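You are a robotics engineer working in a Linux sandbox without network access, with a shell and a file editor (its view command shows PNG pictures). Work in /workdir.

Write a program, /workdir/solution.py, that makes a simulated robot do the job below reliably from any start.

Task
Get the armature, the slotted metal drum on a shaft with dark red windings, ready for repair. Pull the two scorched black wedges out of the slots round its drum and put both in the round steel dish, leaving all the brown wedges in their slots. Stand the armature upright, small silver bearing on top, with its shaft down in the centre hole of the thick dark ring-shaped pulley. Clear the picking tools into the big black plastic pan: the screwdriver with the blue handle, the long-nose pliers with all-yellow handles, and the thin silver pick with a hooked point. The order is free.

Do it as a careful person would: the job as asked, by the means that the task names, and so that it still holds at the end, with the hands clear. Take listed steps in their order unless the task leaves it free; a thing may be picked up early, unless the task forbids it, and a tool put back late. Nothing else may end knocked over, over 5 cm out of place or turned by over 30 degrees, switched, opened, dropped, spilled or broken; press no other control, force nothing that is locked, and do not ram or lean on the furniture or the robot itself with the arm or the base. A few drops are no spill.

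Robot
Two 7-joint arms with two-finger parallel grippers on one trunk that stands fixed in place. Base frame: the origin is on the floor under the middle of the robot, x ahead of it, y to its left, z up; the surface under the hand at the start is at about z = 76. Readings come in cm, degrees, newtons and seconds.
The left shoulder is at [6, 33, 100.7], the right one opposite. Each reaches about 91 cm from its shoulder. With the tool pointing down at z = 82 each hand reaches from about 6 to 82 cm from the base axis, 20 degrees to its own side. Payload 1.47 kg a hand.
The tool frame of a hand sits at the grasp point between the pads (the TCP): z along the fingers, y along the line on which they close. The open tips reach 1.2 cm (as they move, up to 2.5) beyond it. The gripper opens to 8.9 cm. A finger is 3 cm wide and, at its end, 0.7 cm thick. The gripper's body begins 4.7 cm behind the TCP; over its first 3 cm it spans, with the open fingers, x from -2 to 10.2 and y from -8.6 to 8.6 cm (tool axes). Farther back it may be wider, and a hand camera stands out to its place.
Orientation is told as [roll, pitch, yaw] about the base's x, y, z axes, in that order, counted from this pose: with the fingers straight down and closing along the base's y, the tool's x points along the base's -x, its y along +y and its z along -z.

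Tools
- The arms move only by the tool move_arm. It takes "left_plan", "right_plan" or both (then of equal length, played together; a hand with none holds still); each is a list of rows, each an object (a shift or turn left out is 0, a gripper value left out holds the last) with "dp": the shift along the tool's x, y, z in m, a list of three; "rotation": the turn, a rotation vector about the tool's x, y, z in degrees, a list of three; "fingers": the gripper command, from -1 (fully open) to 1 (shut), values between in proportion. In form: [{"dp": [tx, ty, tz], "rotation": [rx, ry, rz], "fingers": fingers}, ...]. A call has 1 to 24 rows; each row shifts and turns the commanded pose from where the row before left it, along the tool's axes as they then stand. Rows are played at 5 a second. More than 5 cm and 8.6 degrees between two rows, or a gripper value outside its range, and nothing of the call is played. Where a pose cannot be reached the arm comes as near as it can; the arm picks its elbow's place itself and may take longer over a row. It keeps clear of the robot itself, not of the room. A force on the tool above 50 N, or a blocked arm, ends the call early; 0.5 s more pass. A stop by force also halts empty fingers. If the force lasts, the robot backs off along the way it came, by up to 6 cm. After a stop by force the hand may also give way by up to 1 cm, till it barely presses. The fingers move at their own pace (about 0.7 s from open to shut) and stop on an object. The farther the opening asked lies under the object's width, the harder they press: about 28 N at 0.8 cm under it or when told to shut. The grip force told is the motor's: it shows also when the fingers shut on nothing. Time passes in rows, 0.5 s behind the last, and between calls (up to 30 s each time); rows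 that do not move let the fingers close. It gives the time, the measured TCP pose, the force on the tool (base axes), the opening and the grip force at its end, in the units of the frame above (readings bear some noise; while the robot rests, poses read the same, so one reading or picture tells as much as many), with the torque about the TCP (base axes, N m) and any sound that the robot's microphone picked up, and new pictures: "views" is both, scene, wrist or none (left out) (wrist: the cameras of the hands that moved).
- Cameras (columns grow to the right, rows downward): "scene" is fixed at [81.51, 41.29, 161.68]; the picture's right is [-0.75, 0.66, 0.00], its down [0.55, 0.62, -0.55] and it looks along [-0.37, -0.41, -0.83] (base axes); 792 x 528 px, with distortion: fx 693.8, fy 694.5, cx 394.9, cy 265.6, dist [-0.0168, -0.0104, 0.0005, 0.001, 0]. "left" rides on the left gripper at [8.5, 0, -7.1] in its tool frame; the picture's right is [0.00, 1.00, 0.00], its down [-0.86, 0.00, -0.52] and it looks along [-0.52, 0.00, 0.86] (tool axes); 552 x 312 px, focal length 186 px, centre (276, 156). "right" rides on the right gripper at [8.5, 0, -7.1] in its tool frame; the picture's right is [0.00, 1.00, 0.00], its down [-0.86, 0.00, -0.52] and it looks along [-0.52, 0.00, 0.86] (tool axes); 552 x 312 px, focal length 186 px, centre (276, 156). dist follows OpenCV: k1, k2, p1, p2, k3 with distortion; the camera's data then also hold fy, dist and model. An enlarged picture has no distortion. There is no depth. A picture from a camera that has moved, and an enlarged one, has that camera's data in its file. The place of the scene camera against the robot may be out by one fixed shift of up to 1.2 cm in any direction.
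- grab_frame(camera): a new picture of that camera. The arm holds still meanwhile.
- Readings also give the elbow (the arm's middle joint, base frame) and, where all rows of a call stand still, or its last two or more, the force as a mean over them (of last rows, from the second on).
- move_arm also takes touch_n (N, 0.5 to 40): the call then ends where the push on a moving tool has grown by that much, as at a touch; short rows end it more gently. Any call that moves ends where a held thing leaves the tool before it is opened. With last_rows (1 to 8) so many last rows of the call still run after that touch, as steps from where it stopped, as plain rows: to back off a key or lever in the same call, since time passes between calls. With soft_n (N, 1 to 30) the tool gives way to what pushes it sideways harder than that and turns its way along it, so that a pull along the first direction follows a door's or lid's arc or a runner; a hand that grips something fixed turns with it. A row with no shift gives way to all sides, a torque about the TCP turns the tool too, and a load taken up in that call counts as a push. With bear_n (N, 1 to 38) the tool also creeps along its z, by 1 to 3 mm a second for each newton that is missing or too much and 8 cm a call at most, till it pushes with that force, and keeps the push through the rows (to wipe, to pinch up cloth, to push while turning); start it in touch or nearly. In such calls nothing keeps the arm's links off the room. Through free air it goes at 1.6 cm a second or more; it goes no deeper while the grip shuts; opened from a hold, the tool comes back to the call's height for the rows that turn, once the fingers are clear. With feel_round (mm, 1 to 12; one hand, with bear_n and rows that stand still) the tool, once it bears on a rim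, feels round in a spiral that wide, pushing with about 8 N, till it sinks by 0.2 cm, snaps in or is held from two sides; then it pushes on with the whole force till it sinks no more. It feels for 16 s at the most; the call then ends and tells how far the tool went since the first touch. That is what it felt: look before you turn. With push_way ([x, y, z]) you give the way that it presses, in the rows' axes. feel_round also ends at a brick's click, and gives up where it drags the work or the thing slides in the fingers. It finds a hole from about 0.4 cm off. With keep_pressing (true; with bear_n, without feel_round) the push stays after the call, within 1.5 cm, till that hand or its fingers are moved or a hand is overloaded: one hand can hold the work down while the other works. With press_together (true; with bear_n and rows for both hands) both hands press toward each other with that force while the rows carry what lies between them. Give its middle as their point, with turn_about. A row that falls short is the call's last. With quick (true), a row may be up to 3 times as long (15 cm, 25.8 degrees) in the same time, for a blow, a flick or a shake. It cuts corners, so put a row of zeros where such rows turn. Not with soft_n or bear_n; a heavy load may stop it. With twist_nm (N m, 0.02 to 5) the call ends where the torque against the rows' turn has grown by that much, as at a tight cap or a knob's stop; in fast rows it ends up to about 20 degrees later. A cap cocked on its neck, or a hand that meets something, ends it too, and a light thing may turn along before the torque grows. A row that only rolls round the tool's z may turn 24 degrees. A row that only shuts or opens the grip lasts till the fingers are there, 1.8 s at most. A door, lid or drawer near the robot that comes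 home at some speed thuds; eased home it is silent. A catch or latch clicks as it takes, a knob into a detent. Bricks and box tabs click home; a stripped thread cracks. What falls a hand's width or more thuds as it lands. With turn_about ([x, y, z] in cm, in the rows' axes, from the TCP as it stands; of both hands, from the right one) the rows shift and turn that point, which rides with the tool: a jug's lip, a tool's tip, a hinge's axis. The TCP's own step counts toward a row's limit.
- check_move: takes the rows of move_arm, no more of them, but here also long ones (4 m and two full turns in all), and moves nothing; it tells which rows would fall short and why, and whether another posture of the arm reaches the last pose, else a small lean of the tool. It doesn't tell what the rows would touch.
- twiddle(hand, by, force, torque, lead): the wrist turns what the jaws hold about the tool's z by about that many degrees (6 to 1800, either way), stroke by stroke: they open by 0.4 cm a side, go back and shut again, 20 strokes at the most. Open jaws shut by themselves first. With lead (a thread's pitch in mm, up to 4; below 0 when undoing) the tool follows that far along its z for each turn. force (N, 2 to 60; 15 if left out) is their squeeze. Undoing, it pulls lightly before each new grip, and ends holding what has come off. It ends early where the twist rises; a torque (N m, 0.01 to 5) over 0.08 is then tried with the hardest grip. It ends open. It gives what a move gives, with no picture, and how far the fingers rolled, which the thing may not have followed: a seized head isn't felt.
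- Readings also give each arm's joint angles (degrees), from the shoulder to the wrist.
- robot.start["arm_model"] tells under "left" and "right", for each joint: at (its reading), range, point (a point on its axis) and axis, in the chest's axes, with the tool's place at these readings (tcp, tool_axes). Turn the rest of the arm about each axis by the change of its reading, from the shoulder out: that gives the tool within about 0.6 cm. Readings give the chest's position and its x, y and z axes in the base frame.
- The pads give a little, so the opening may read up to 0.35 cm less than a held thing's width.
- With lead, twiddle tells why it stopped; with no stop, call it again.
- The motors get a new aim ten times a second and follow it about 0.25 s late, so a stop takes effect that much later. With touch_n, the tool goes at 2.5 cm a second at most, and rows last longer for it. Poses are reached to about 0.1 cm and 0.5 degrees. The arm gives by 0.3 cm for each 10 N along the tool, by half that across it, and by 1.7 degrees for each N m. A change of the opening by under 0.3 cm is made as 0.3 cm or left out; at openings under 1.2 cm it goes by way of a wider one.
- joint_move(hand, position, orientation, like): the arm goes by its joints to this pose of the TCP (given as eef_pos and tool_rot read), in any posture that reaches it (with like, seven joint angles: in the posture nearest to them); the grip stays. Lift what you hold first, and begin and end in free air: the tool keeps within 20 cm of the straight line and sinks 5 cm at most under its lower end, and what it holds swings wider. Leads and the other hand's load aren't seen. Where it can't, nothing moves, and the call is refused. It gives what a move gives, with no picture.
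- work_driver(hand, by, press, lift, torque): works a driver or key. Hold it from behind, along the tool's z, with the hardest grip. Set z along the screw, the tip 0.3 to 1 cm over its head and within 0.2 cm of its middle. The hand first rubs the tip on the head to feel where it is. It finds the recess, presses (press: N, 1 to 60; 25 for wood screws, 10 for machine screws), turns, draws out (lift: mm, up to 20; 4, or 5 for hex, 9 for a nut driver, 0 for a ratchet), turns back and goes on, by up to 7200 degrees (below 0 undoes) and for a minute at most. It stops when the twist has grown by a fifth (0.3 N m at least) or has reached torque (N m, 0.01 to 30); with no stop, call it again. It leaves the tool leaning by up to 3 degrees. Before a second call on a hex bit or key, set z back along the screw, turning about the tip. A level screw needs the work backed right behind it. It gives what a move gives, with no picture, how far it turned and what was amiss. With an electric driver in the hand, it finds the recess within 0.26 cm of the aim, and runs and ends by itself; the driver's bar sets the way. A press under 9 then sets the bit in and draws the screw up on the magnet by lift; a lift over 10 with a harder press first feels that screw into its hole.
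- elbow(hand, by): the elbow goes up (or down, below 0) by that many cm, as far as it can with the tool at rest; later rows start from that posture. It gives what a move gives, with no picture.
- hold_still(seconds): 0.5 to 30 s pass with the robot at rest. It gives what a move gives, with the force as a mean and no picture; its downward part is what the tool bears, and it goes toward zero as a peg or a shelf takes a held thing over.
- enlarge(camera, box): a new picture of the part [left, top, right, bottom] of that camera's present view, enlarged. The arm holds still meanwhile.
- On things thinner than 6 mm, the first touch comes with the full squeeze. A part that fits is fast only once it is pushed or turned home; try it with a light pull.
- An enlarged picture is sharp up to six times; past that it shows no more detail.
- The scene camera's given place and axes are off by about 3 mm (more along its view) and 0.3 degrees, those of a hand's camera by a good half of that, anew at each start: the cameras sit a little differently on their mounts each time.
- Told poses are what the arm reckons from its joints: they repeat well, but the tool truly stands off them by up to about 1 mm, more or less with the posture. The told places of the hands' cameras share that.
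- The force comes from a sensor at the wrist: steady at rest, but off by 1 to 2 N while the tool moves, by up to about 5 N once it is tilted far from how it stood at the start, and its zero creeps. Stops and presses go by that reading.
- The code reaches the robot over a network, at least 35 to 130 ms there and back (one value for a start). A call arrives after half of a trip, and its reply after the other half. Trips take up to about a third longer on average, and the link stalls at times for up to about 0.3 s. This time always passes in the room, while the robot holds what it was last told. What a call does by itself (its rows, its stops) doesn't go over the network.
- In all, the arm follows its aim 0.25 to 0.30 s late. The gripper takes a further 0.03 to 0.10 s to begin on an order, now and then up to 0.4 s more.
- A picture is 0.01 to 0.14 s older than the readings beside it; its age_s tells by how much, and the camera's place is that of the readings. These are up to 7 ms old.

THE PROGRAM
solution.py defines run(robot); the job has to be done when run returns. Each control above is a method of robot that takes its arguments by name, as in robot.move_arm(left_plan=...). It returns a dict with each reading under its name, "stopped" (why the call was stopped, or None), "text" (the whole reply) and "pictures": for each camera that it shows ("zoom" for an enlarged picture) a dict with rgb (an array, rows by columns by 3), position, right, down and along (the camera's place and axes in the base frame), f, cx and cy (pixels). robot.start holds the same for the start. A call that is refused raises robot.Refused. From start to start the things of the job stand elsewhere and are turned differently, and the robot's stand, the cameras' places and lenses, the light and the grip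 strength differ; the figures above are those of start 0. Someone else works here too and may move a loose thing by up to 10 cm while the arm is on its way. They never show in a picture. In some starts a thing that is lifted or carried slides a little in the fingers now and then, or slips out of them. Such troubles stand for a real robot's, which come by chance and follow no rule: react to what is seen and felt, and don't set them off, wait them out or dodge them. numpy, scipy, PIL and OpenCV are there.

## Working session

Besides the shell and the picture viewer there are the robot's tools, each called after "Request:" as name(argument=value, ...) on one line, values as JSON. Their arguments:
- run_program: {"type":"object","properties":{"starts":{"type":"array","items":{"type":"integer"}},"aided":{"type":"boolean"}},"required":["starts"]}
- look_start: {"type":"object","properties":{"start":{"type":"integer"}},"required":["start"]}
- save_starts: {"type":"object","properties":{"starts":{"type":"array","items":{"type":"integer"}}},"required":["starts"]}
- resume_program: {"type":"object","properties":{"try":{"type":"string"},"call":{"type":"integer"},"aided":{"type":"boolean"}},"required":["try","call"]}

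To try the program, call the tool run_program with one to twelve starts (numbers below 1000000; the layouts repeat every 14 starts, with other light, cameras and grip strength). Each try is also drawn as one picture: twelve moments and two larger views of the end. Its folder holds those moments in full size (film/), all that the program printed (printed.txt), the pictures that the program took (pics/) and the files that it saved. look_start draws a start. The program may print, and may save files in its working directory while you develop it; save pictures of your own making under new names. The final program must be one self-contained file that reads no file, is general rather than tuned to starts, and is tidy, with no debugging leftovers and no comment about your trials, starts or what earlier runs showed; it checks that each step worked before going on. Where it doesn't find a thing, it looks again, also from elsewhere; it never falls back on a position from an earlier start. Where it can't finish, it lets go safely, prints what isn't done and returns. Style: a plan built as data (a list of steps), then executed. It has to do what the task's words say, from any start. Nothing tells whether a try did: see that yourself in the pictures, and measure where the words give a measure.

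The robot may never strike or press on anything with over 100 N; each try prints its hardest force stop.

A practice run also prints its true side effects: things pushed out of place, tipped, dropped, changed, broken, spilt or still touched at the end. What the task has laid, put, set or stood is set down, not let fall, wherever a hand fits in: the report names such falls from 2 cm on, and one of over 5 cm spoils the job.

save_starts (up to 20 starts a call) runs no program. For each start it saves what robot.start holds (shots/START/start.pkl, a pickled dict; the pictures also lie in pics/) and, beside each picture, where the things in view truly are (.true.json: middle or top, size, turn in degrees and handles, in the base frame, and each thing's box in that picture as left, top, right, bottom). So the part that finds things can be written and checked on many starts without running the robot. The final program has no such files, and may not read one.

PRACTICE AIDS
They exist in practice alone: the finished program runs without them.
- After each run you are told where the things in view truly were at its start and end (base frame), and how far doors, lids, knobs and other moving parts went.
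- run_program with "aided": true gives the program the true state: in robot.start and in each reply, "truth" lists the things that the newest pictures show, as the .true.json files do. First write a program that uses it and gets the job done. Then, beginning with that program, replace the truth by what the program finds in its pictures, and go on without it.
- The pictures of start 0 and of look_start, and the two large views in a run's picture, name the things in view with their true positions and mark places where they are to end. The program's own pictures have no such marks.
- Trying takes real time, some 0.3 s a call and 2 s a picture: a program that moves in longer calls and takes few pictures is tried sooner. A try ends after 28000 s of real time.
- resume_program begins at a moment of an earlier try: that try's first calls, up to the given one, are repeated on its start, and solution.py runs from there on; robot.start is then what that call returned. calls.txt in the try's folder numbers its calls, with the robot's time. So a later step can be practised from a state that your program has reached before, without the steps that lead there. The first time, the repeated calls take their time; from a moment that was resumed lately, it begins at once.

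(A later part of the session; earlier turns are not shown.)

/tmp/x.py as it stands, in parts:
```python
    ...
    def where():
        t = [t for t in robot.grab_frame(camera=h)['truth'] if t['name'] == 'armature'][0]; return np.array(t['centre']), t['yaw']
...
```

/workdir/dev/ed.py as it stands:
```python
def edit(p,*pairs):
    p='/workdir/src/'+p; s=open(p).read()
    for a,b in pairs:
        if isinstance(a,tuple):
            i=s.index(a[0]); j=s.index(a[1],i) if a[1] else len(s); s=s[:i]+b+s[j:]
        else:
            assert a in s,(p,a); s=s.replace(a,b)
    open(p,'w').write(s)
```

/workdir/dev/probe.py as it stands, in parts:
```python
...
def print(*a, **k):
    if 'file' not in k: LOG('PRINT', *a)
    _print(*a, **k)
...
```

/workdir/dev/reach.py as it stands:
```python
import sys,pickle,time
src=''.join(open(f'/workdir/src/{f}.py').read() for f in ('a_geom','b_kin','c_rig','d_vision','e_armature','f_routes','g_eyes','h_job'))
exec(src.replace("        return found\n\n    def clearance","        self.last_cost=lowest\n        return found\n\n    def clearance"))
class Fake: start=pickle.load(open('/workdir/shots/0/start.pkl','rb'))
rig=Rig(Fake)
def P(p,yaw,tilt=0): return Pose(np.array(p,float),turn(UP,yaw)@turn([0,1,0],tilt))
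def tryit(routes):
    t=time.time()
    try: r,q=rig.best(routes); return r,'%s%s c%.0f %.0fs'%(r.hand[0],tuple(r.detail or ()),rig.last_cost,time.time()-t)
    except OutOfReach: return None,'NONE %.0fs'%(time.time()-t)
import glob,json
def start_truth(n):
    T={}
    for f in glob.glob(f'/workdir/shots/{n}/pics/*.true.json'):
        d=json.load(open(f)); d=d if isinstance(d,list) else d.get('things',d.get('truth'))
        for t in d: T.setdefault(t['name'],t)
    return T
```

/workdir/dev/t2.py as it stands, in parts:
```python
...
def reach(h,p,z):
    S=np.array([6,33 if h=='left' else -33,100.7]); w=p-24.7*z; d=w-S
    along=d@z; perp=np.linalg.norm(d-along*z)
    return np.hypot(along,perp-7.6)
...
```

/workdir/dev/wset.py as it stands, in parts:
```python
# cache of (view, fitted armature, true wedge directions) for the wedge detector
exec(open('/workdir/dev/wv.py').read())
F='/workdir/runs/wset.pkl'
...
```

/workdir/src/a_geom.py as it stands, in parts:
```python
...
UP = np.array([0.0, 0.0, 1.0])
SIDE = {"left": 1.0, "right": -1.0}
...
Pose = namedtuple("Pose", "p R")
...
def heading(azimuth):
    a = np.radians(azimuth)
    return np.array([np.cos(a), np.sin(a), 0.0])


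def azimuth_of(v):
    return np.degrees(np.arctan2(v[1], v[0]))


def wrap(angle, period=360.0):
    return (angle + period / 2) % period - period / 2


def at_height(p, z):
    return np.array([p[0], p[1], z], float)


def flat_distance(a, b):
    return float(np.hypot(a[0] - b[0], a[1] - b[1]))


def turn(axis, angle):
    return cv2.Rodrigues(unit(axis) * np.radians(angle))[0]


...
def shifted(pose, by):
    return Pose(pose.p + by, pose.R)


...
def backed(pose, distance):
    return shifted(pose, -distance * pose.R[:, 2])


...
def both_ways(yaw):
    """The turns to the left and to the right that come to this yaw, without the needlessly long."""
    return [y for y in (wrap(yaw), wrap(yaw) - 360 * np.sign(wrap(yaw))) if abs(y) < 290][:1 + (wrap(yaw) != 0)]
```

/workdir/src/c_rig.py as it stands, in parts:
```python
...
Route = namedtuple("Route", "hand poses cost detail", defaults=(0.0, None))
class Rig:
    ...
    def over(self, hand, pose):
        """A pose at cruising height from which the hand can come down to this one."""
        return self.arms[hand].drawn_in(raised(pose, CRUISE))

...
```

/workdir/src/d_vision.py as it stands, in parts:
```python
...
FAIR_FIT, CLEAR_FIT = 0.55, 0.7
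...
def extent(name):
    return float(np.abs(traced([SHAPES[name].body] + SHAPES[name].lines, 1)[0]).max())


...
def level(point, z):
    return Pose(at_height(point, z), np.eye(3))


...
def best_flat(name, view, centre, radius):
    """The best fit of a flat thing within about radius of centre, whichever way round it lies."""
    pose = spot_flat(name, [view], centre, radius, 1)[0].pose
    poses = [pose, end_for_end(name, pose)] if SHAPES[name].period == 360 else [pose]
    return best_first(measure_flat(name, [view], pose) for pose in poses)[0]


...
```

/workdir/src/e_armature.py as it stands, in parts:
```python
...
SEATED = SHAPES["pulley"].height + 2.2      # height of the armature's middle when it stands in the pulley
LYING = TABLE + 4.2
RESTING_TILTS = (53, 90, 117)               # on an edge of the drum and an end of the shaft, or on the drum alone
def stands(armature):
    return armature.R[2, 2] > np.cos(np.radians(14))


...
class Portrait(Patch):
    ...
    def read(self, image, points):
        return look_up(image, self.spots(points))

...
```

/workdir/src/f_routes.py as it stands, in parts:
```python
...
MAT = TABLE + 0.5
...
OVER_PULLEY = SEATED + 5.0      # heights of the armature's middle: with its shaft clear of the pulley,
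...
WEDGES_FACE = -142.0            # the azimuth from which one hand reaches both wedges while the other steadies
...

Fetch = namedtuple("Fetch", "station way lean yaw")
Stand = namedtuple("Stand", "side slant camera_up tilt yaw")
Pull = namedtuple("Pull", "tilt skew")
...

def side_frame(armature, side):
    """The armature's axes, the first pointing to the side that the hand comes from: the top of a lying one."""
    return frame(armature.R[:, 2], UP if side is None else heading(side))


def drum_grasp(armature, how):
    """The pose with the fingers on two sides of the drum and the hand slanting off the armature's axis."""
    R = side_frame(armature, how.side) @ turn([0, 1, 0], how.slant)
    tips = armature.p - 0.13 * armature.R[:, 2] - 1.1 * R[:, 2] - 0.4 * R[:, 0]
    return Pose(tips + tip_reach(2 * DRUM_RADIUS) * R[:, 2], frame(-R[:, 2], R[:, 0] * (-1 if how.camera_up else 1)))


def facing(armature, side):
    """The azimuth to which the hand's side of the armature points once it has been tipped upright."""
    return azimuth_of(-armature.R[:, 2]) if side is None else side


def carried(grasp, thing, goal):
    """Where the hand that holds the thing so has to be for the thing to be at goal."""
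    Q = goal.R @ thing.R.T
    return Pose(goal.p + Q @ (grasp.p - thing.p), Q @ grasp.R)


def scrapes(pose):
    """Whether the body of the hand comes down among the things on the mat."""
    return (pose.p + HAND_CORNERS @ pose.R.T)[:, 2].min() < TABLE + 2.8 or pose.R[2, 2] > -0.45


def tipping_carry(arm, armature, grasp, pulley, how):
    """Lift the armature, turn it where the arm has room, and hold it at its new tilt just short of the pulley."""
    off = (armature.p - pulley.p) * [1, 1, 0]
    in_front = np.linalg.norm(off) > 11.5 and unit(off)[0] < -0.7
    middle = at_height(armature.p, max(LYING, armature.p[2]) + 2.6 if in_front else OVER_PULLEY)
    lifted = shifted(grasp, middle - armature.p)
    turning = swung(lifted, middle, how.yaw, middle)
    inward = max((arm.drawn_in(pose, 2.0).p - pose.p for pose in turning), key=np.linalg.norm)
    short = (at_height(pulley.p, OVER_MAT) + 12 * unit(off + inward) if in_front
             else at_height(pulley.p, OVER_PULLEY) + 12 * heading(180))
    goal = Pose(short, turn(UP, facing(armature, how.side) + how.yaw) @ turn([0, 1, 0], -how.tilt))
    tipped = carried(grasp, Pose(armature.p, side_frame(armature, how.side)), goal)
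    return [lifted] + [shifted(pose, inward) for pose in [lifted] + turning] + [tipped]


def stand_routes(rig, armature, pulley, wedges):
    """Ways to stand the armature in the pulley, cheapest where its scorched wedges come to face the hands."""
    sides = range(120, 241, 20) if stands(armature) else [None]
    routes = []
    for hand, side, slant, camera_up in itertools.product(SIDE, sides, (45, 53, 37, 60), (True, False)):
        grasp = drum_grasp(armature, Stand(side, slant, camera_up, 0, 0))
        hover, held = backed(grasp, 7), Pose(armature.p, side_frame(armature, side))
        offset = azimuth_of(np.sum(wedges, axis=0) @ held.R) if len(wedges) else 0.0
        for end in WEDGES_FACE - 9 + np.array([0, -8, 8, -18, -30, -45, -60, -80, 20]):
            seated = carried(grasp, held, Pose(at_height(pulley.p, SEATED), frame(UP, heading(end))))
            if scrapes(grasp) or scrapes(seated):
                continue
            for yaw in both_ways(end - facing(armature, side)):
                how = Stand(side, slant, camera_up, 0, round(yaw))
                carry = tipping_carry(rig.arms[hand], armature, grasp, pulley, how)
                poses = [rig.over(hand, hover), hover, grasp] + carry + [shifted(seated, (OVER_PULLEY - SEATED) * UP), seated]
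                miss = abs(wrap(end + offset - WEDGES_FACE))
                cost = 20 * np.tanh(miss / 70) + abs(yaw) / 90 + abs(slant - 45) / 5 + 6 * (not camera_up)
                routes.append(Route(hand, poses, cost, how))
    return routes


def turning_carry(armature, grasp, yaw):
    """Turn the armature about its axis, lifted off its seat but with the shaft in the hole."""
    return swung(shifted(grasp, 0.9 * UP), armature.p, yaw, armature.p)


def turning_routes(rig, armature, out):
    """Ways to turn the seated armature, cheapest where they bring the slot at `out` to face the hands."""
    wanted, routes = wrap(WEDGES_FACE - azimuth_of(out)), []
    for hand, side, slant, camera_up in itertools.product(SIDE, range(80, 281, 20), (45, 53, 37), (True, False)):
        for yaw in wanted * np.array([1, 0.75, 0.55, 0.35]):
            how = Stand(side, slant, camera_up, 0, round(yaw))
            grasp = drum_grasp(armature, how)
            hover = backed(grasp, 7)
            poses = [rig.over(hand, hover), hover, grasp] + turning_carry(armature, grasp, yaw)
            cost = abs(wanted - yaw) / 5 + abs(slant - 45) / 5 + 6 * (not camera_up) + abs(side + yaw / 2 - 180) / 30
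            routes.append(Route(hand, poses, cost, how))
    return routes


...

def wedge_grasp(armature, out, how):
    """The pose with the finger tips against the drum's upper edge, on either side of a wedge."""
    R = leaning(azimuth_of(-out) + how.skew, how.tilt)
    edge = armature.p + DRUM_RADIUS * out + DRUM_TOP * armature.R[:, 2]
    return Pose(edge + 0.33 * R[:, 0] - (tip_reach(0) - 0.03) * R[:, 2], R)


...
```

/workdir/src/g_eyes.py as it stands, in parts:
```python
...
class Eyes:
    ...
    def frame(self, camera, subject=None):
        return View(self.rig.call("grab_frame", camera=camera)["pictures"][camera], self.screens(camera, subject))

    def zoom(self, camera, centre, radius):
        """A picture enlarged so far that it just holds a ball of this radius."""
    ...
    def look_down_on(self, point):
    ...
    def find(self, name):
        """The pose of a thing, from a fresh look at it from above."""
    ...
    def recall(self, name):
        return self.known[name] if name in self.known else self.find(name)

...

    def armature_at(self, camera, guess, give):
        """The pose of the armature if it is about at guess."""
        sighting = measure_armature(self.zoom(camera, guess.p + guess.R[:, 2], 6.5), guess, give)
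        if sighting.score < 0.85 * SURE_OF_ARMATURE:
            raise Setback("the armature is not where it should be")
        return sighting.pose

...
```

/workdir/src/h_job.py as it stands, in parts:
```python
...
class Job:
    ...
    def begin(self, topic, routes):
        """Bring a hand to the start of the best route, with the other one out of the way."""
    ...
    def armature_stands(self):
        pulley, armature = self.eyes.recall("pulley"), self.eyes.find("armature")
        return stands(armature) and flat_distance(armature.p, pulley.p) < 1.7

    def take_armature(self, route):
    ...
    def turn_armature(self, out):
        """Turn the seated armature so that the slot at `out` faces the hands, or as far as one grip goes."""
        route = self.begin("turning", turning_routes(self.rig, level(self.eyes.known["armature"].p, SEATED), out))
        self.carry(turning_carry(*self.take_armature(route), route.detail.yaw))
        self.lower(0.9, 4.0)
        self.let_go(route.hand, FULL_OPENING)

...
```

```bash
cd /workdir; cat > /tmp/e.py <<'E'
import sys; sys.path.insert(0,'/workdir/dev')
from ed import edit
edit('f_routes.py',
(('''def side_frame(''','''def drum_grasp'''),'''def side_frame(armature, side):
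    """The armature's axes, the first pointing to the side that the hand comes from.

    That side is an azimuth where it stands, and an angle from the top where it lies."""
    if stands(armature):
        return frame(armature.R[:, 2], heading(side))
    return frame(armature.R[:, 2], UP) @ turn(UP, side)


'''),
("    return azimuth_of(-armature.R[:, 2]) if side is None else side\n","    return side if stands(armature) else azimuth_of(-armature.R[:, 2])\n"),
('''def tipping_carry(''','''def stubbing(grasp, pulley):
    """A cost for open fingers that would come down on the pulley or the mat before they are round the drum."""
    tips = grasp.p + OPEN_TIPS @ grasp.R.T
    ground = np.where(np.linalg.norm((tips - pulley.p)[:, :2], axis=1) < extent("pulley") + 0.3, pulley.p[2], MAT)
    return 25 * max(0.0, np.max(ground - tips[:, 2]))


def drum_grasps(rig, armature, pulley, slants):
    """Routes as far as a grasp on the drum."""
    sides = range(80, 281, 20) if stands(armature) else (0, 15, -15, 25, -25)
    for hand, side, slant, camera_up in itertools.product(SIDE, sides, slants, (True, False)):
        how = Stand(side, slant, camera_up, 0, 0)
        grasp = drum_grasp(armature, how)
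        hover = backed(grasp, 7)
        if not scrapes(grasp):
            cost = stubbing(grasp, pulley) + (abs(side - 180) / 30 if stands(armature) else abs(side) / 8)
            yield Route(hand, [rig.over(hand, hover), hover, grasp], cost, how)


def extended(route, poses, cost, how):
    return Route(route.hand, route.poses + poses, route.cost + cost, how)


def tipping_carry('''),
(('''def stand_routes(''','''def turning_carry'''),'''def stand_routes(rig, armature, pulley, wedges):
    """Ways to stand the armature in the pulley, cheapest where its scorched wedges come to face the hands."""
    routes = []
    for route in drum_grasps(rig, armature, pulley, (45, 53, 37, 60)):
        grasp, (side, slant, camera_up, _, _) = route.poses[-1], route.detail
        held = Pose(armature.p, side_frame(armature, side))
        offset = azimuth_of(np.sum(wedges, axis=0) @ held.R) if len(wedges) else 0.0
        for end in WEDGES_FACE - 9 + np.array([0, -8, 8, -18, -30, -45, -60, -80, 20]):
            seated = carried(grasp, held, Pose(at_height(pulley.p, SEATED), turn(UP, end)))
            miss = abs(wrap(end + offset - WEDGES_FACE))
            for yaw in both_ways(end - facing(armature, side)):
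                how = route.detail._replace(yaw=round(yaw))
                carry = tipping_carry(rig.arms[route.hand], armature, grasp, pulley, how)
                cost = 20 * np.tanh(miss / 70) + abs(yaw) / 90 + abs(slant - 45) / 5 + 6 * (not camera_up)
                routes.append(extended(route, carry + [shifted(seated, (OVER_PULLEY - SEATED) * UP), seated], cost, how))
    return [route for route in routes if not scrapes(route.poses[-1])]


'''),
(('''def turning_routes(''','''def wedge_grasp'''),'''def turning_routes(rig, armature, pulley, out):
    """Ways to turn the seated armature, cheapest where they bring the slot at `out` to face the hands."""
    wanted, routes = wrap(WEDGES_FACE - azimuth_of(out)), []
    for route, share in itertools.product(drum_grasps(rig, armature, pulley, (45, 53, 37)), (1, 0.75, 0.55, 0.35)):
        how = route.detail._replace(yaw=round(share * wanted))
        cost = abs(wanted - how.yaw) / 5 + abs(how.slant - 45) / 5 + 6 * (not how.camera_up)
        routes.append(extended(route, turning_carry(armature, route.poses[-1], how.yaw), cost, how))
    return routes


def righting_routes(rig, armature, pulley):
    """Ways to lay the armature down in front of the pulley: bearing up, or else at least turned toward the robot."""
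    tilts, routes = {RESTING_TILTS[0], round(np.degrees(np.arccos(armature.R[2, 2])))}, []
    grasps = drum_grasps(rig, armature, pulley, range(30, 151, 15))
    for route, tilt, yaw in itertools.product(grasps, tilts, range(-180, 181, 45)):
        grasp, how = route.poses[-1], route.detail._replace(tilt=tilt, yaw=yaw)
        carry = tipping_carry(rig.arms[route.hand], armature, grasp, pulley, how)
        laid = Pose(at_height(carry[-1].p, LYING), carry[-1].R)
        cost = abs(yaw) / 45 + 8 * (2 + grasp.R[2, 2] + laid.R[2, 2])
        if tilt != RESTING_TILTS[0]:
            cost += 15 + 15 * max(0.0, 0.3 - heading(facing(armature, how.side) + yaw)[0])
        routes.append(extended(route, carry + [laid], cost, how))
    return [route for route in routes if not scrapes(route.poses[-1])]


'''),
('''
Fetch = namedtuple''','''OPEN_TIPS = np.array([(x, s * y, 1.5) for s in (-1, 1) for x in (-1.5, 1.5) for y in (4.4, 5.2)])

Fetch = namedtuple'''),
)
edit('g_eyes.py',
('''    def armature_at(''','''    def is_in_pulley(self, armature):
        """Whether the armature stands at the height of its seat, with the pulley's rim showing all round it."""
        if not stands(armature) or abs(armature.p[2] - SEATED) > 1.2:
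            return False
        rim = best_flat("pulley's rim", self.zoom(self.look_down_on(armature.p), armature.p, 8), armature.p, 1.3)
        if rim.score >= 0.9 * FAIR_FIT:
            self.known["pulley"] = rim.pose
        return rim.score >= 0.9 * FAIR_FIT

    def armature_at('''),
)
edit('h_job.py',
('''        pulley, armature = self.eyes.recall("pulley"), self.eyes.find("armature")
        return stands(armature) and flat_distance(armature.p, pulley.p) < 1.7
''','''        return self.eyes.is_in_pulley(self.eyes.find("armature"))
'''),
('''        route = self.begin("turning", turning_routes(self.rig, level(self.eyes.known["armature"].p, SEATED), out))
''','''        armature, pulley = level(self.eyes.known["armature"].p, SEATED), self.eyes.known["pulley"]
        route = self.begin("turning", turning_routes(self.rig, armature, pulley, out))
'''),
)
E
python3 /tmp/e.py; grep -n "side_frame(.*None\|SEATED), 0.12" src/*.py; cat > /tmp/t.py <<'E'
exec(open('/workdir/dev/reach.py').read())
pul=P([75.2,-1.9,80.1],0)
for p,az,tilt in (([67.4,1.1,80.1],69,116),([62.7,-4.8,80.2],-132,53),([66,-1.9,80.2],90,53),([66,-1.9,80.2],-90,90),([73,-1.9,85.6],0,1),([75,-1,84],40,80)):
    arm=P(p,az,tilt); t=time.time()
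    if tilt<100:
        R=stand_routes(rig,arm,pul,[]); t=time.time()-t; print('S',len(R),'%.1fs'%t,tryit(R)[1])
    t=time.time(); R=righting_routes(rig,arm,pul); t=time.time()-t; print('r',len(R),'%.1fs'%t,tryit(R)[1])
st=P([75.2,-1.9,SEATED],0)
print(*[tryit(turning_routes(rig,st,pul,heading(WEDGES_FACE-a)))[1] for a in (-150,-55,55,100)])
E
python3 /tmp/t.py
```

```text
src/g_eyes.py:202:        guess, give = (level(known.p, SEATED), 0.12) if stands(known) else (known, 0.3)
r 1278 1.8s r(-25, 105, True, 53, 0) c8 0s
S 1080 1.1s r(0, 45, True, 0, 169) c4 0s
r 900 0.7s l(0, 60, True, 53, 0) c0 0s
S 840 0.9s r(-25, 45, True, 0, -53) c5 0s
r 900 0.8s l(-25, 45, False, 53, 0) c4 0s
S 416 1.2s r(25, 60, True, 0, 127) c11 0s
r 1872 2.0s l(15, 90, True, 53, 0) c4 0s
S 1632 2.6s r(180, 45, True, 0, 37) c2 0s
r 1980 3.0s r(180, 45, False, 53, 0) c3 0s
S 660 1.4s NONE 0s
r 1980 3.7s l(-15, 90, True, 53, 0) c5 0s
r(260, 37, True, 0, -112) c14 0s l(160, 45, True, 0, -55) c1 0s r(200, 45, True, 0, 55) c2 0s r(160, 37, True, 0, 100) c5 0s
```

```bash
cd /workdir; ls; ls src dev runs; wc -l src/*.py; cat build.sh
```

```text
build.sh
dev
pics
runs
shots
solution.py
src
start0
dev:
base.py
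dbg.py
drop_arm.py
drops.py
ed.py
eyes_truth.py
kin.py
lg.sh
load.py
mont.py
old_job.py
probe.py
reach.py
show.py
t1.py
t2.py
t3.py
t4.py
weval.py
wset.py
wv.py

runs:
002_start0
003_start0
004_start0
005_start0
006_start0
007_start0
008_start1
008_start10
008_start11
008_start12
008_start13
008_start16
008_start3
008_start5
009_start0
009_start10
010_start0
011_start0
012_start0
012_start10
012_start3
012_start5
013_start0
013_start10
013_start3
014_start21
014_start24
014_start30
014_start39
015_start39
015_start44
015_start52
015_start59
wset.pkl

src:
a_geom.py
b_kin.py
c_rig.py
d_vision.py
e_armature.py
f_routes.py
g_eyes.py
h_job.py
i_plan.py
  127 src/a_geom.py
  120 src/b_kin.py
  160 src/c_rig.py
  295 src/d_vision.py
  167 src/e_armature.py
  232 src/f_routes.py
  267 src/g_eyes.py
  317 src/h_job.py
   44 src/i_plan.py
 1729 total
#!/bin/sh
# ./build.sh        -> final program;  ./build.sh dev [extra.py] -> with the probe
cd /workdir; cat src/[a-z]_*.py > solution.py
[ "$1" = dev ] && cat dev/probe.py $2 >> solution.py
python3 -c "import ast;ast.parse(open('solution.py').read())" && wc -l solution.py
```

```bash
cd /workdir; cat src/a_geom.py src/b_kin.py src/c_rig.py
```

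```text
import itertools
from collections import Counter, namedtuple
from contextlib import suppress

import cv2
import numpy as np
from scipy.spatial.transform import Rotation

# Lengths are in cm, angles in degrees unless a name says otherwise, forces in N.

UP = np.array([0.0, 0.0, 1.0])
SIDE = {"left": 1.0, "right": -1.0}
OTHER = {"left": "right", "right": "left"}

Pose = namedtuple("Pose", "p R")


class Setback(Exception):
    """A step did not go as meant; it may be tried again."""


class OutOfReach(Setback):
    """Neither arm has a way to make the move."""


class Lost(Setback):
    """A thing is not to be found."""


# --------------------------------------------------------------------------- geometry

def unit(v):
    v = np.asarray(v, float)
    return v / np.linalg.norm(v, axis=-1, keepdims=True)


def heading(azimuth):
    a = np.radians(azimuth)
    return np.array([np.cos(a), np.sin(a), 0.0])


def azimuth_of(v):
    return np.degrees(np.arctan2(v[1], v[0]))


def wrap(angle, period=360.0):
    return (angle + period / 2) % period - period / 2


def at_height(p, z):
    return np.array([p[0], p[1], z], float)


def flat_distance(a, b):
    return float(np.hypot(a[0] - b[0], a[1] - b[1]))


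def turn(axis, angle):
    return cv2.Rodrigues(unit(axis) * np.radians(angle))[0]


def turn_between(Ra, Rb):
    """Rotation vector, in degrees about the axes of Ra, that leads from Ra to Rb."""
    return np.degrees(Rotation.from_matrix(Ra.T @ Rb).as_rotvec())


def distance(a, b):
    """How far apart two poses are, with ten degrees counting as a centimetre."""
    return np.linalg.norm(a.p - b.p) + np.linalg.norm(turn_between(a.R, b.R)) / 10


def frame(z, x):
    """Axes whose third is z and whose first lies as near to x as it can."""
    z = unit(z)
    x = unit(x - z * np.dot(x, z))
    return np.column_stack([x, np.cross(z, x), z])


def leaning(azimuth, tilt):
    """Tool axes: fingers down, tipped by tilt toward azimuth, with the camera on that side."""
    t = np.radians(tilt)
    return frame(heading(azimuth) * np.sin(t) - UP * np.cos(t), heading(azimuth) * np.cos(t) + UP * np.sin(t))


def rolled(R):
    """The same grasp with the camera on the other side."""
    return R * [-1.0, -1.0, 1.0]


def shifted(pose, by):
    return Pose(pose.p + by, pose.R)


def raised(pose, z):
    return Pose(at_height(pose.p, max(z, pose.p[2])), pose.R)


def backed(pose, distance):
    return shifted(pose, -distance * pose.R[:, 2])


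def subdivide(start, poses, step, swing):
    """The way from start through poses, cut into pieces of at most step cm and swing degrees."""
    pieces = []
    for goal in poses:
        spin = turn_between(start.R, goal.R)
        n = int(np.ceil(max(np.linalg.norm(goal.p - start.p) / step, np.linalg.norm(spin) / swing, 1e-6)))
        for f in np.arange(1, n + 1) / n:
            pieces.append(Pose(start.p + f * (goal.p - start.p), start.R @ cv2.Rodrigues(np.radians(f * spin))[0]))
        start = goal
    return pieces


def swung(pose, pivot, yaw, to):
    """Poses that turn the tool by yaw about the upright through pivot while that point travels to `to`."""
    n = int(np.ceil(abs(yaw) / 30 + 1e-6))
    poses = []
    for f in np.arange(1, n + 1) / n:
        Q = turn(UP, f * yaw)
        poses.append(Pose(pivot + f * (to - pivot) + Q @ (pose.p - pivot), Q @ pose.R))
    return poses


def both_ways(yaw):
    """The turns to the left and to the right that come to this yaw, without the needlessly long."""
    return [y for y in (wrap(yaw), wrap(yaw) - 360 * np.sign(wrap(yaw))) if abs(y) < 290][:1 + (wrap(yaw) != 0)]


# --------------------------------------------------------------------------- kinematics

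TOOL_DOWN = np.diag([-1.0, 1.0, -1.0])
CAMERA_IN_TOOL = np.array([8.5, 0.0, -7.1])
CAMERA_LEAN = 31.2
FULL_OPENING = 8.88
ARM_SPAN = 64.3
UNREACHABLE = 1000.0


def tip_reach(opening):
    """How far the finger tips stand beyond the TCP at this opening."""
    return float(np.interp(opening, [3.1, 4.45, 6.64, 8.03, 8.88], [2.5, 2.4, 1.98, 1.58, 1.25]))


class Arm:
    """Kinematics of one arm. Postures are rows of seven joint angles in radians, many at a time."""

    def __init__(self, start, hand):
        model = start["arm_model"][hand]
        chest, origin = np.array(start["chest axes"]).T, np.array(start["chest position"])
        self.side = SIDE[hand]
        self.zero = np.radians(model["at"])
        self.low, self.high = np.radians(model["range"]).T
        self.points = np.array(model["point"]) @ chest.T + origin
        self.axes = unit(model["axis"]) @ chest.T
        self.skew = np.array([np.cross(np.eye(3), axis) for axis in self.axes])
        self.tcp = chest @ model["tcp"] + origin
        self.tool = Rotation.from_matrix(chest @ np.array(model["tool_axes"]).T).as_matrix()
        self.shoulder = self.points[0]

    def forward(self, q):
        """TCP, tool axes, joint points and joint axes."""
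        R, t = np.tile(np.eye(3), (len(q), 1, 1)), np.zeros((len(q), 3))
        points, axes = np.empty((len(q), 7, 3)), np.empty((len(q), 7, 3))
        for i, K in enumerate(self.skew):
            points[:, i], axes[:, i] = R @ self.points[i] + t, R @ self.axes[i]
            d = (q[:, i] - self.zero[i])[:, None, None]
            R = R @ (np.eye(3) + np.sin(d) * K + (1 - np.cos(d)) * (K @ K))
            t = points[:, i] - R @ self.points[i]
        return R @ self.tcp + t, R @ self.tool, points, axes

    def solve(self, q, pose, rounds):
        """Move the postures toward the pose by the least joint motion; also gives what is left to go."""
        for k in range(rounds + 1):
            tcp, R, points, axes = self.forward(q)
            spin = Rotation.from_matrix(pose.R @ R.transpose(0, 2, 1)).as_rotvec()
            error = np.hstack([pose.p - tcp, 20 * spin])
            miss = np.linalg.norm(error, axis=1)
            if k == rounds:
                return q, miss, points
            Jt = np.concatenate([np.cross(axes, tcp[:, None] - points), 20 * axes], axis=2)
            damped = Jt.transpose(0, 2, 1) @ Jt + (1 + miss)[:, None, None] * np.eye(6)
            dq = (Jt @ np.linalg.solve(damped, error[..., None]))[..., 0]
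            dq *= 0.4 / np.maximum(np.abs(dq).max(axis=1, keepdims=True), 0.4)
            q = np.clip(q + dq, self.low, self.high)

    def strain(self, q, points):
        """How awkward postures are: joints near their stops, a stretched arm, a low or inward elbow."""
        degrees = np.degrees(q)
        room = np.degrees(np.minimum(q - self.low, self.high - q))
        elbow = points[:, 3]
        return ((np.maximum(0, 18 - room) ** 2).sum(axis=1) / 12
                + np.maximum(0, 55 - degrees[:, 3]) ** 2 / 25
                + np.maximum(0, 108 - elbow[:, 2]) ** 2 / 5
                + np.maximum(0, 14 - self.side * elbow[:, 1]) ** 2 / 5
                + np.maximum(0, np.abs(degrees[:, 2]) - 35) / 12)

    def follow(self, q, poses, limit):
        """The worst strain that postures at poses[0] come to on straight ways through the other poses."""
        cost = np.zeros(len(q))
        for pose in [poses[0]] + subdivide(poses[0], poses[1:], 3.0, 7.0):
            after, miss, points = self.solve(q, pose, 2)
            whirl = np.maximum(0, np.degrees(np.abs(after - q).max(axis=1)) - 14)
            cost = np.maximum(cost, self.strain(after, points) + whirl + UNREACHABLE * (miss > 0.5))
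            q = after
            if cost.min() >= limit:
                break
        return cost

    def postures(self, pose):
        """A spread of elbow-up postures that reach the pose."""
        bearing = -self.side * azimuth_of(pose.p - self.shoulder)
        wrists = [(0, 50), (80, 50), (-80, 50), (0, -30), (100, -40), (-100, -40)]
        seeds = [[bearing - 0.7 * swivel, 25, swivel, 100, roll, bend, spin]
                 for swivel in (-65, -30, 0, 35) for roll, bend in wrists for spin in (-120, 0, 120)]
        q, miss, points = self.solve(np.radians(seeds), pose, 30)
        q = q[(miss < 0.2) & (self.strain(q, points) < 40)]
        return q[np.unique(np.round(q / 0.35), axis=0, return_index=True)[1]]

    def overreach(self, poses):
        """By how much the wrist would have to go beyond the stretched arm."""
        flange_to_tcp = np.linalg.norm(np.dot(self.tcp - self.points[5], self.tool[:, 2]))
        offset = np.linalg.norm(np.cross(self.tcp - self.points[5], self.tool[:, 2]))
        worst = 0.0
        for p, R in poses:
            x, y, z = (p - flange_to_tcp * R[:, 2] - self.shoulder) @ R
            worst = max(worst, np.hypot(z, np.hypot(x, y) - offset))
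        return worst - ARM_SPAN

    def drawn_in(self, pose, margin=3.0):
        """The pose, moved toward the shoulder as far as it takes to bring it well within reach."""
        inward = unit((self.shoulder - pose.p) * [1, 1, 0])
        for _ in range(25):
            if self.overreach([pose]) < -margin:
                break
            pose = shifted(pose, inward)
        return pose

    def balls(self, q):
        """Centres (postures, n, 3) and radii of balls that enclose the arm and its hand."""
        tcp, R, points, _ = self.forward(q)
        elbow, wrist = points[:, 3], points[:, 5]
        links = [elbow + f * (self.shoulder - elbow) for f in (0.5, 0.25)]
        links += [elbow + f * (wrist - elbow) for f in (0, 0.25, 0.5, 0.75, 1)]
        hand = [(0, 0, -27), (0, 0, -18), (0, 0, -10), (8.5, 0, -7), (0, 5, -4), (0, -5, -4), (0, 0, 0)]
        centres = np.stack(links + [tcp + R @ offset for offset in hand], axis=1)
        return centres, np.array([7.0] * 7 + [6.5, 6.5, 7.0, 3.5, 4.0, 4.0, 3.0])


# --------------------------------------------------------------------------- moving the robot

TABLE = 76.0
CLUTTER_TOP = TABLE + 14.0      # nothing within reach on the bench stands taller
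CRUISE = TABLE + 23.0           # TCP height at which a hand may swing about freely

HARDEST_ROUTE = 45.0

Route = namedtuple("Route", "hand poses cost detail", defaults=(0.0, None))


class Rig:
    """The robot, with its latest readings and with moves in the base frame."""

    def __init__(self, robot):
        self.robot = robot
        self.now = robot.start
        self.arms = {hand: Arm(robot.start, hand) for hand in SIDE}
        self.homes = {hand: self.posture(hand)[0] for hand in SIDE}

    def pose(self, hand):
        R = Rotation.from_euler("xyz", self.now[hand + "_tool_rot"], degrees=True).as_matrix()
        return Pose(np.array(self.now[hand + "_eef_pos"], float), R @ TOOL_DOWN)

    def posture(self, hand):
        return np.radians([self.now[hand + "_joint angles"]])

    def opening(self, hand):
        return self.now[hand + "_grip_width"]

    def force(self, hand):
        return np.array(self.now[hand + "_ft_force"], float)

    def call(self, control, **arguments):
        try:
            return getattr(self.robot, control)(**arguments)
        except self.robot.Refused as refusal:
            raise Setback(f"{control} was refused: {refusal}") from None

    def play(self, hand, rows, **options):
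        self.now = self.call("move_arm", **{hand + "_plan": rows}, **options)
        return self.now["stopped"]

    def slide(self, hand, poses, step=4.0, swing=8.0, **options):
        """Go straight from pose to pose; gives the reason if the way was cut short."""
        here, rows = self.pose(hand), []
        for pose in subdivide(here, poses, step, swing):
            rows.append({"dp": ((pose.p - here.p) @ here.R / 100).tolist(),
                         "rotation": turn_between(here.R, pose.R).tolist()})
            here = pose
        for first in range(0, len(rows), 24):
            stopped = self.play(hand, rows[first:first + 24], **options)
            if stopped:
                return stopped
        return None

    def is_gripping(self, hand):
        return self.now[hand + "_finger_force"] > 5

    def is_at(self, hand, pose, within=0.6, turned=3.0):
        here = self.pose(hand)
        return np.linalg.norm(here.p - pose.p) < within and np.linalg.norm(turn_between(here.R, pose.R)) < turned

    def move(self, hand, poses, **options):
        """Like slide, but the last pose has to be reached."""
        stopped = self.slide(hand, poses, **options)
        if not stopped and not self.is_at(hand, poses[-1]):
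            stopped = self.slide(hand, poses[-1:], **options)
        if stopped or not self.is_at(hand, poses[-1]):
            raise Setback(f"the {hand} hand did not arrive: {stopped or 'out of reach'}")

    def set_opening(self, hand, opening, **options):
        row = {"fingers": float(np.clip(1 - 2 * opening / FULL_OPENING, -1, 1))}
        if abs(self.opening(hand) - opening) > 0.1:
            self.play(hand, [row, row], **options)
        return self.opening(hand)

    def rest(self, hand):
        """The steady force on a hand."""
        self.now = self.call("hold_still", seconds=0.5)
        return self.force(hand)

    def best(self, routes):
        """The easiest of the routes, and the posture to begin it in."""
        found, lowest, postures = None, HARDEST_ROUTE, {}
        for route in sorted(routes, key=lambda route: route.cost):
            arm, first = self.arms[route.hand], route.poses[0]
            if route.cost >= lowest - 1 or arm.overreach(route.poses) > 0:
                continue
            key = (route.hand, first.p.tobytes(), first.R.tobytes())
            q = postures[key] = postures[key] if key in postures else arm.postures(first)
            if len(q):
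                change = np.abs(q - self.posture(route.hand)).max(axis=1)
                cost = route.cost + 0.3 * change + arm.follow(q, route.poses, lowest - route.cost)
                if cost.min() < lowest:
                    found, lowest = (route, q[cost.argmin()]), cost.min()
        if found is None:
            raise OutOfReach("no way within reach")
        return found

    def clearance(self, hand, q):
        """The least room that postures leave to the clutter and to the other arm."""
        centres, radii = self.arms[hand].balls(q)
        others, other_radii = self.arms[OTHER[hand]].balls(self.posture(OTHER[hand]))
        gaps = np.linalg.norm(centres[:, :, None] - others[0], axis=3) - radii[:, None] - other_radii
        return min(gaps.min(), (centres[..., 2] - radii).min() - CLUTTER_TOP)

    def swing_to(self, hand, q):
        """Go by the joints to a posture, through another one if the direct way is not clear; gives whether it did."""
        arm, fractions = self.arms[hand], np.linspace(0, 1, 16)[:, None]
        halfway = [(self.posture(hand)[0] + q) / 2 - np.radians([0, lift, 0, 0, 0, 0, 0]) for lift in (15, 35)]
        for way in [[q], [halfway[0], q], [halfway[1], q], [self.homes[hand], q]]:
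            start = self.posture(hand)[0]
            legs = [a + fractions * (b - a) for a, b in zip([start] + way, way)]
            if self.clearance(hand, np.vstack(legs)) < min(0.0, self.clearance(hand, np.array([start, q])) - 0.5):
                continue
            with suppress(Setback):
                for goal in way:
                    tcp, R = (value[0] for value in arm.forward(goal[None])[:2])
                    angles = Rotation.from_matrix(R @ TOOL_DOWN).as_euler("xyz", degrees=True)
                    self.now = self.call("joint_move", hand=hand, position=tcp.tolist(),
                                         orientation=angles.tolist(), like=np.degrees(goal).tolist())
                return True
        return False

    def over(self, hand, pose):
        """A pose at cruising height from which the hand can come down to this one."""
        return self.arms[hand].drawn_in(raised(pose, CRUISE))

    def rise(self, hand):
        here = self.pose(hand)
        if here.p[2] < CRUISE - 1:
            self.slide(hand, [self.over(hand, here)])

    def begin(self, routes):
        """Choose among the routes and bring its empty hand to the first pose, in a posture fit for the rest."""
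        route, q = self.best(routes)
        hand = route.hand
        self.rise(hand)
        if not self.swing_to(hand, q):
            self.slide(hand, [Pose(self.arms[hand].forward(self.homes[hand][None])[0][0], self.pose(hand).R)])
            if not self.swing_to(hand, q):
                raise Setback(f"no clear way for the {hand} arm")
        self.move(hand, route.poses[:1])
        return route

    def make_room(self, route):
        """Park the other hand, unless it is well away from the route."""
        other = OTHER[route.hand]
        y = [pose.p[1] for pose in route.poses + [self.pose(route.hand)]]
        if min(SIDE[other] * (self.pose(other).p[1] - np.array(y))) < 45:
            self.park(other)

    def park(self, hand):
        """Take an empty hand out of the way, to its own side."""
        pose = Pose(np.array([22.0, 62.0 * SIDE[hand], CRUISE + 8]), leaning(60 * SIDE[hand], 0))
        if not self.is_at(hand, pose):
            self.begin([Route(hand, [pose])])
```

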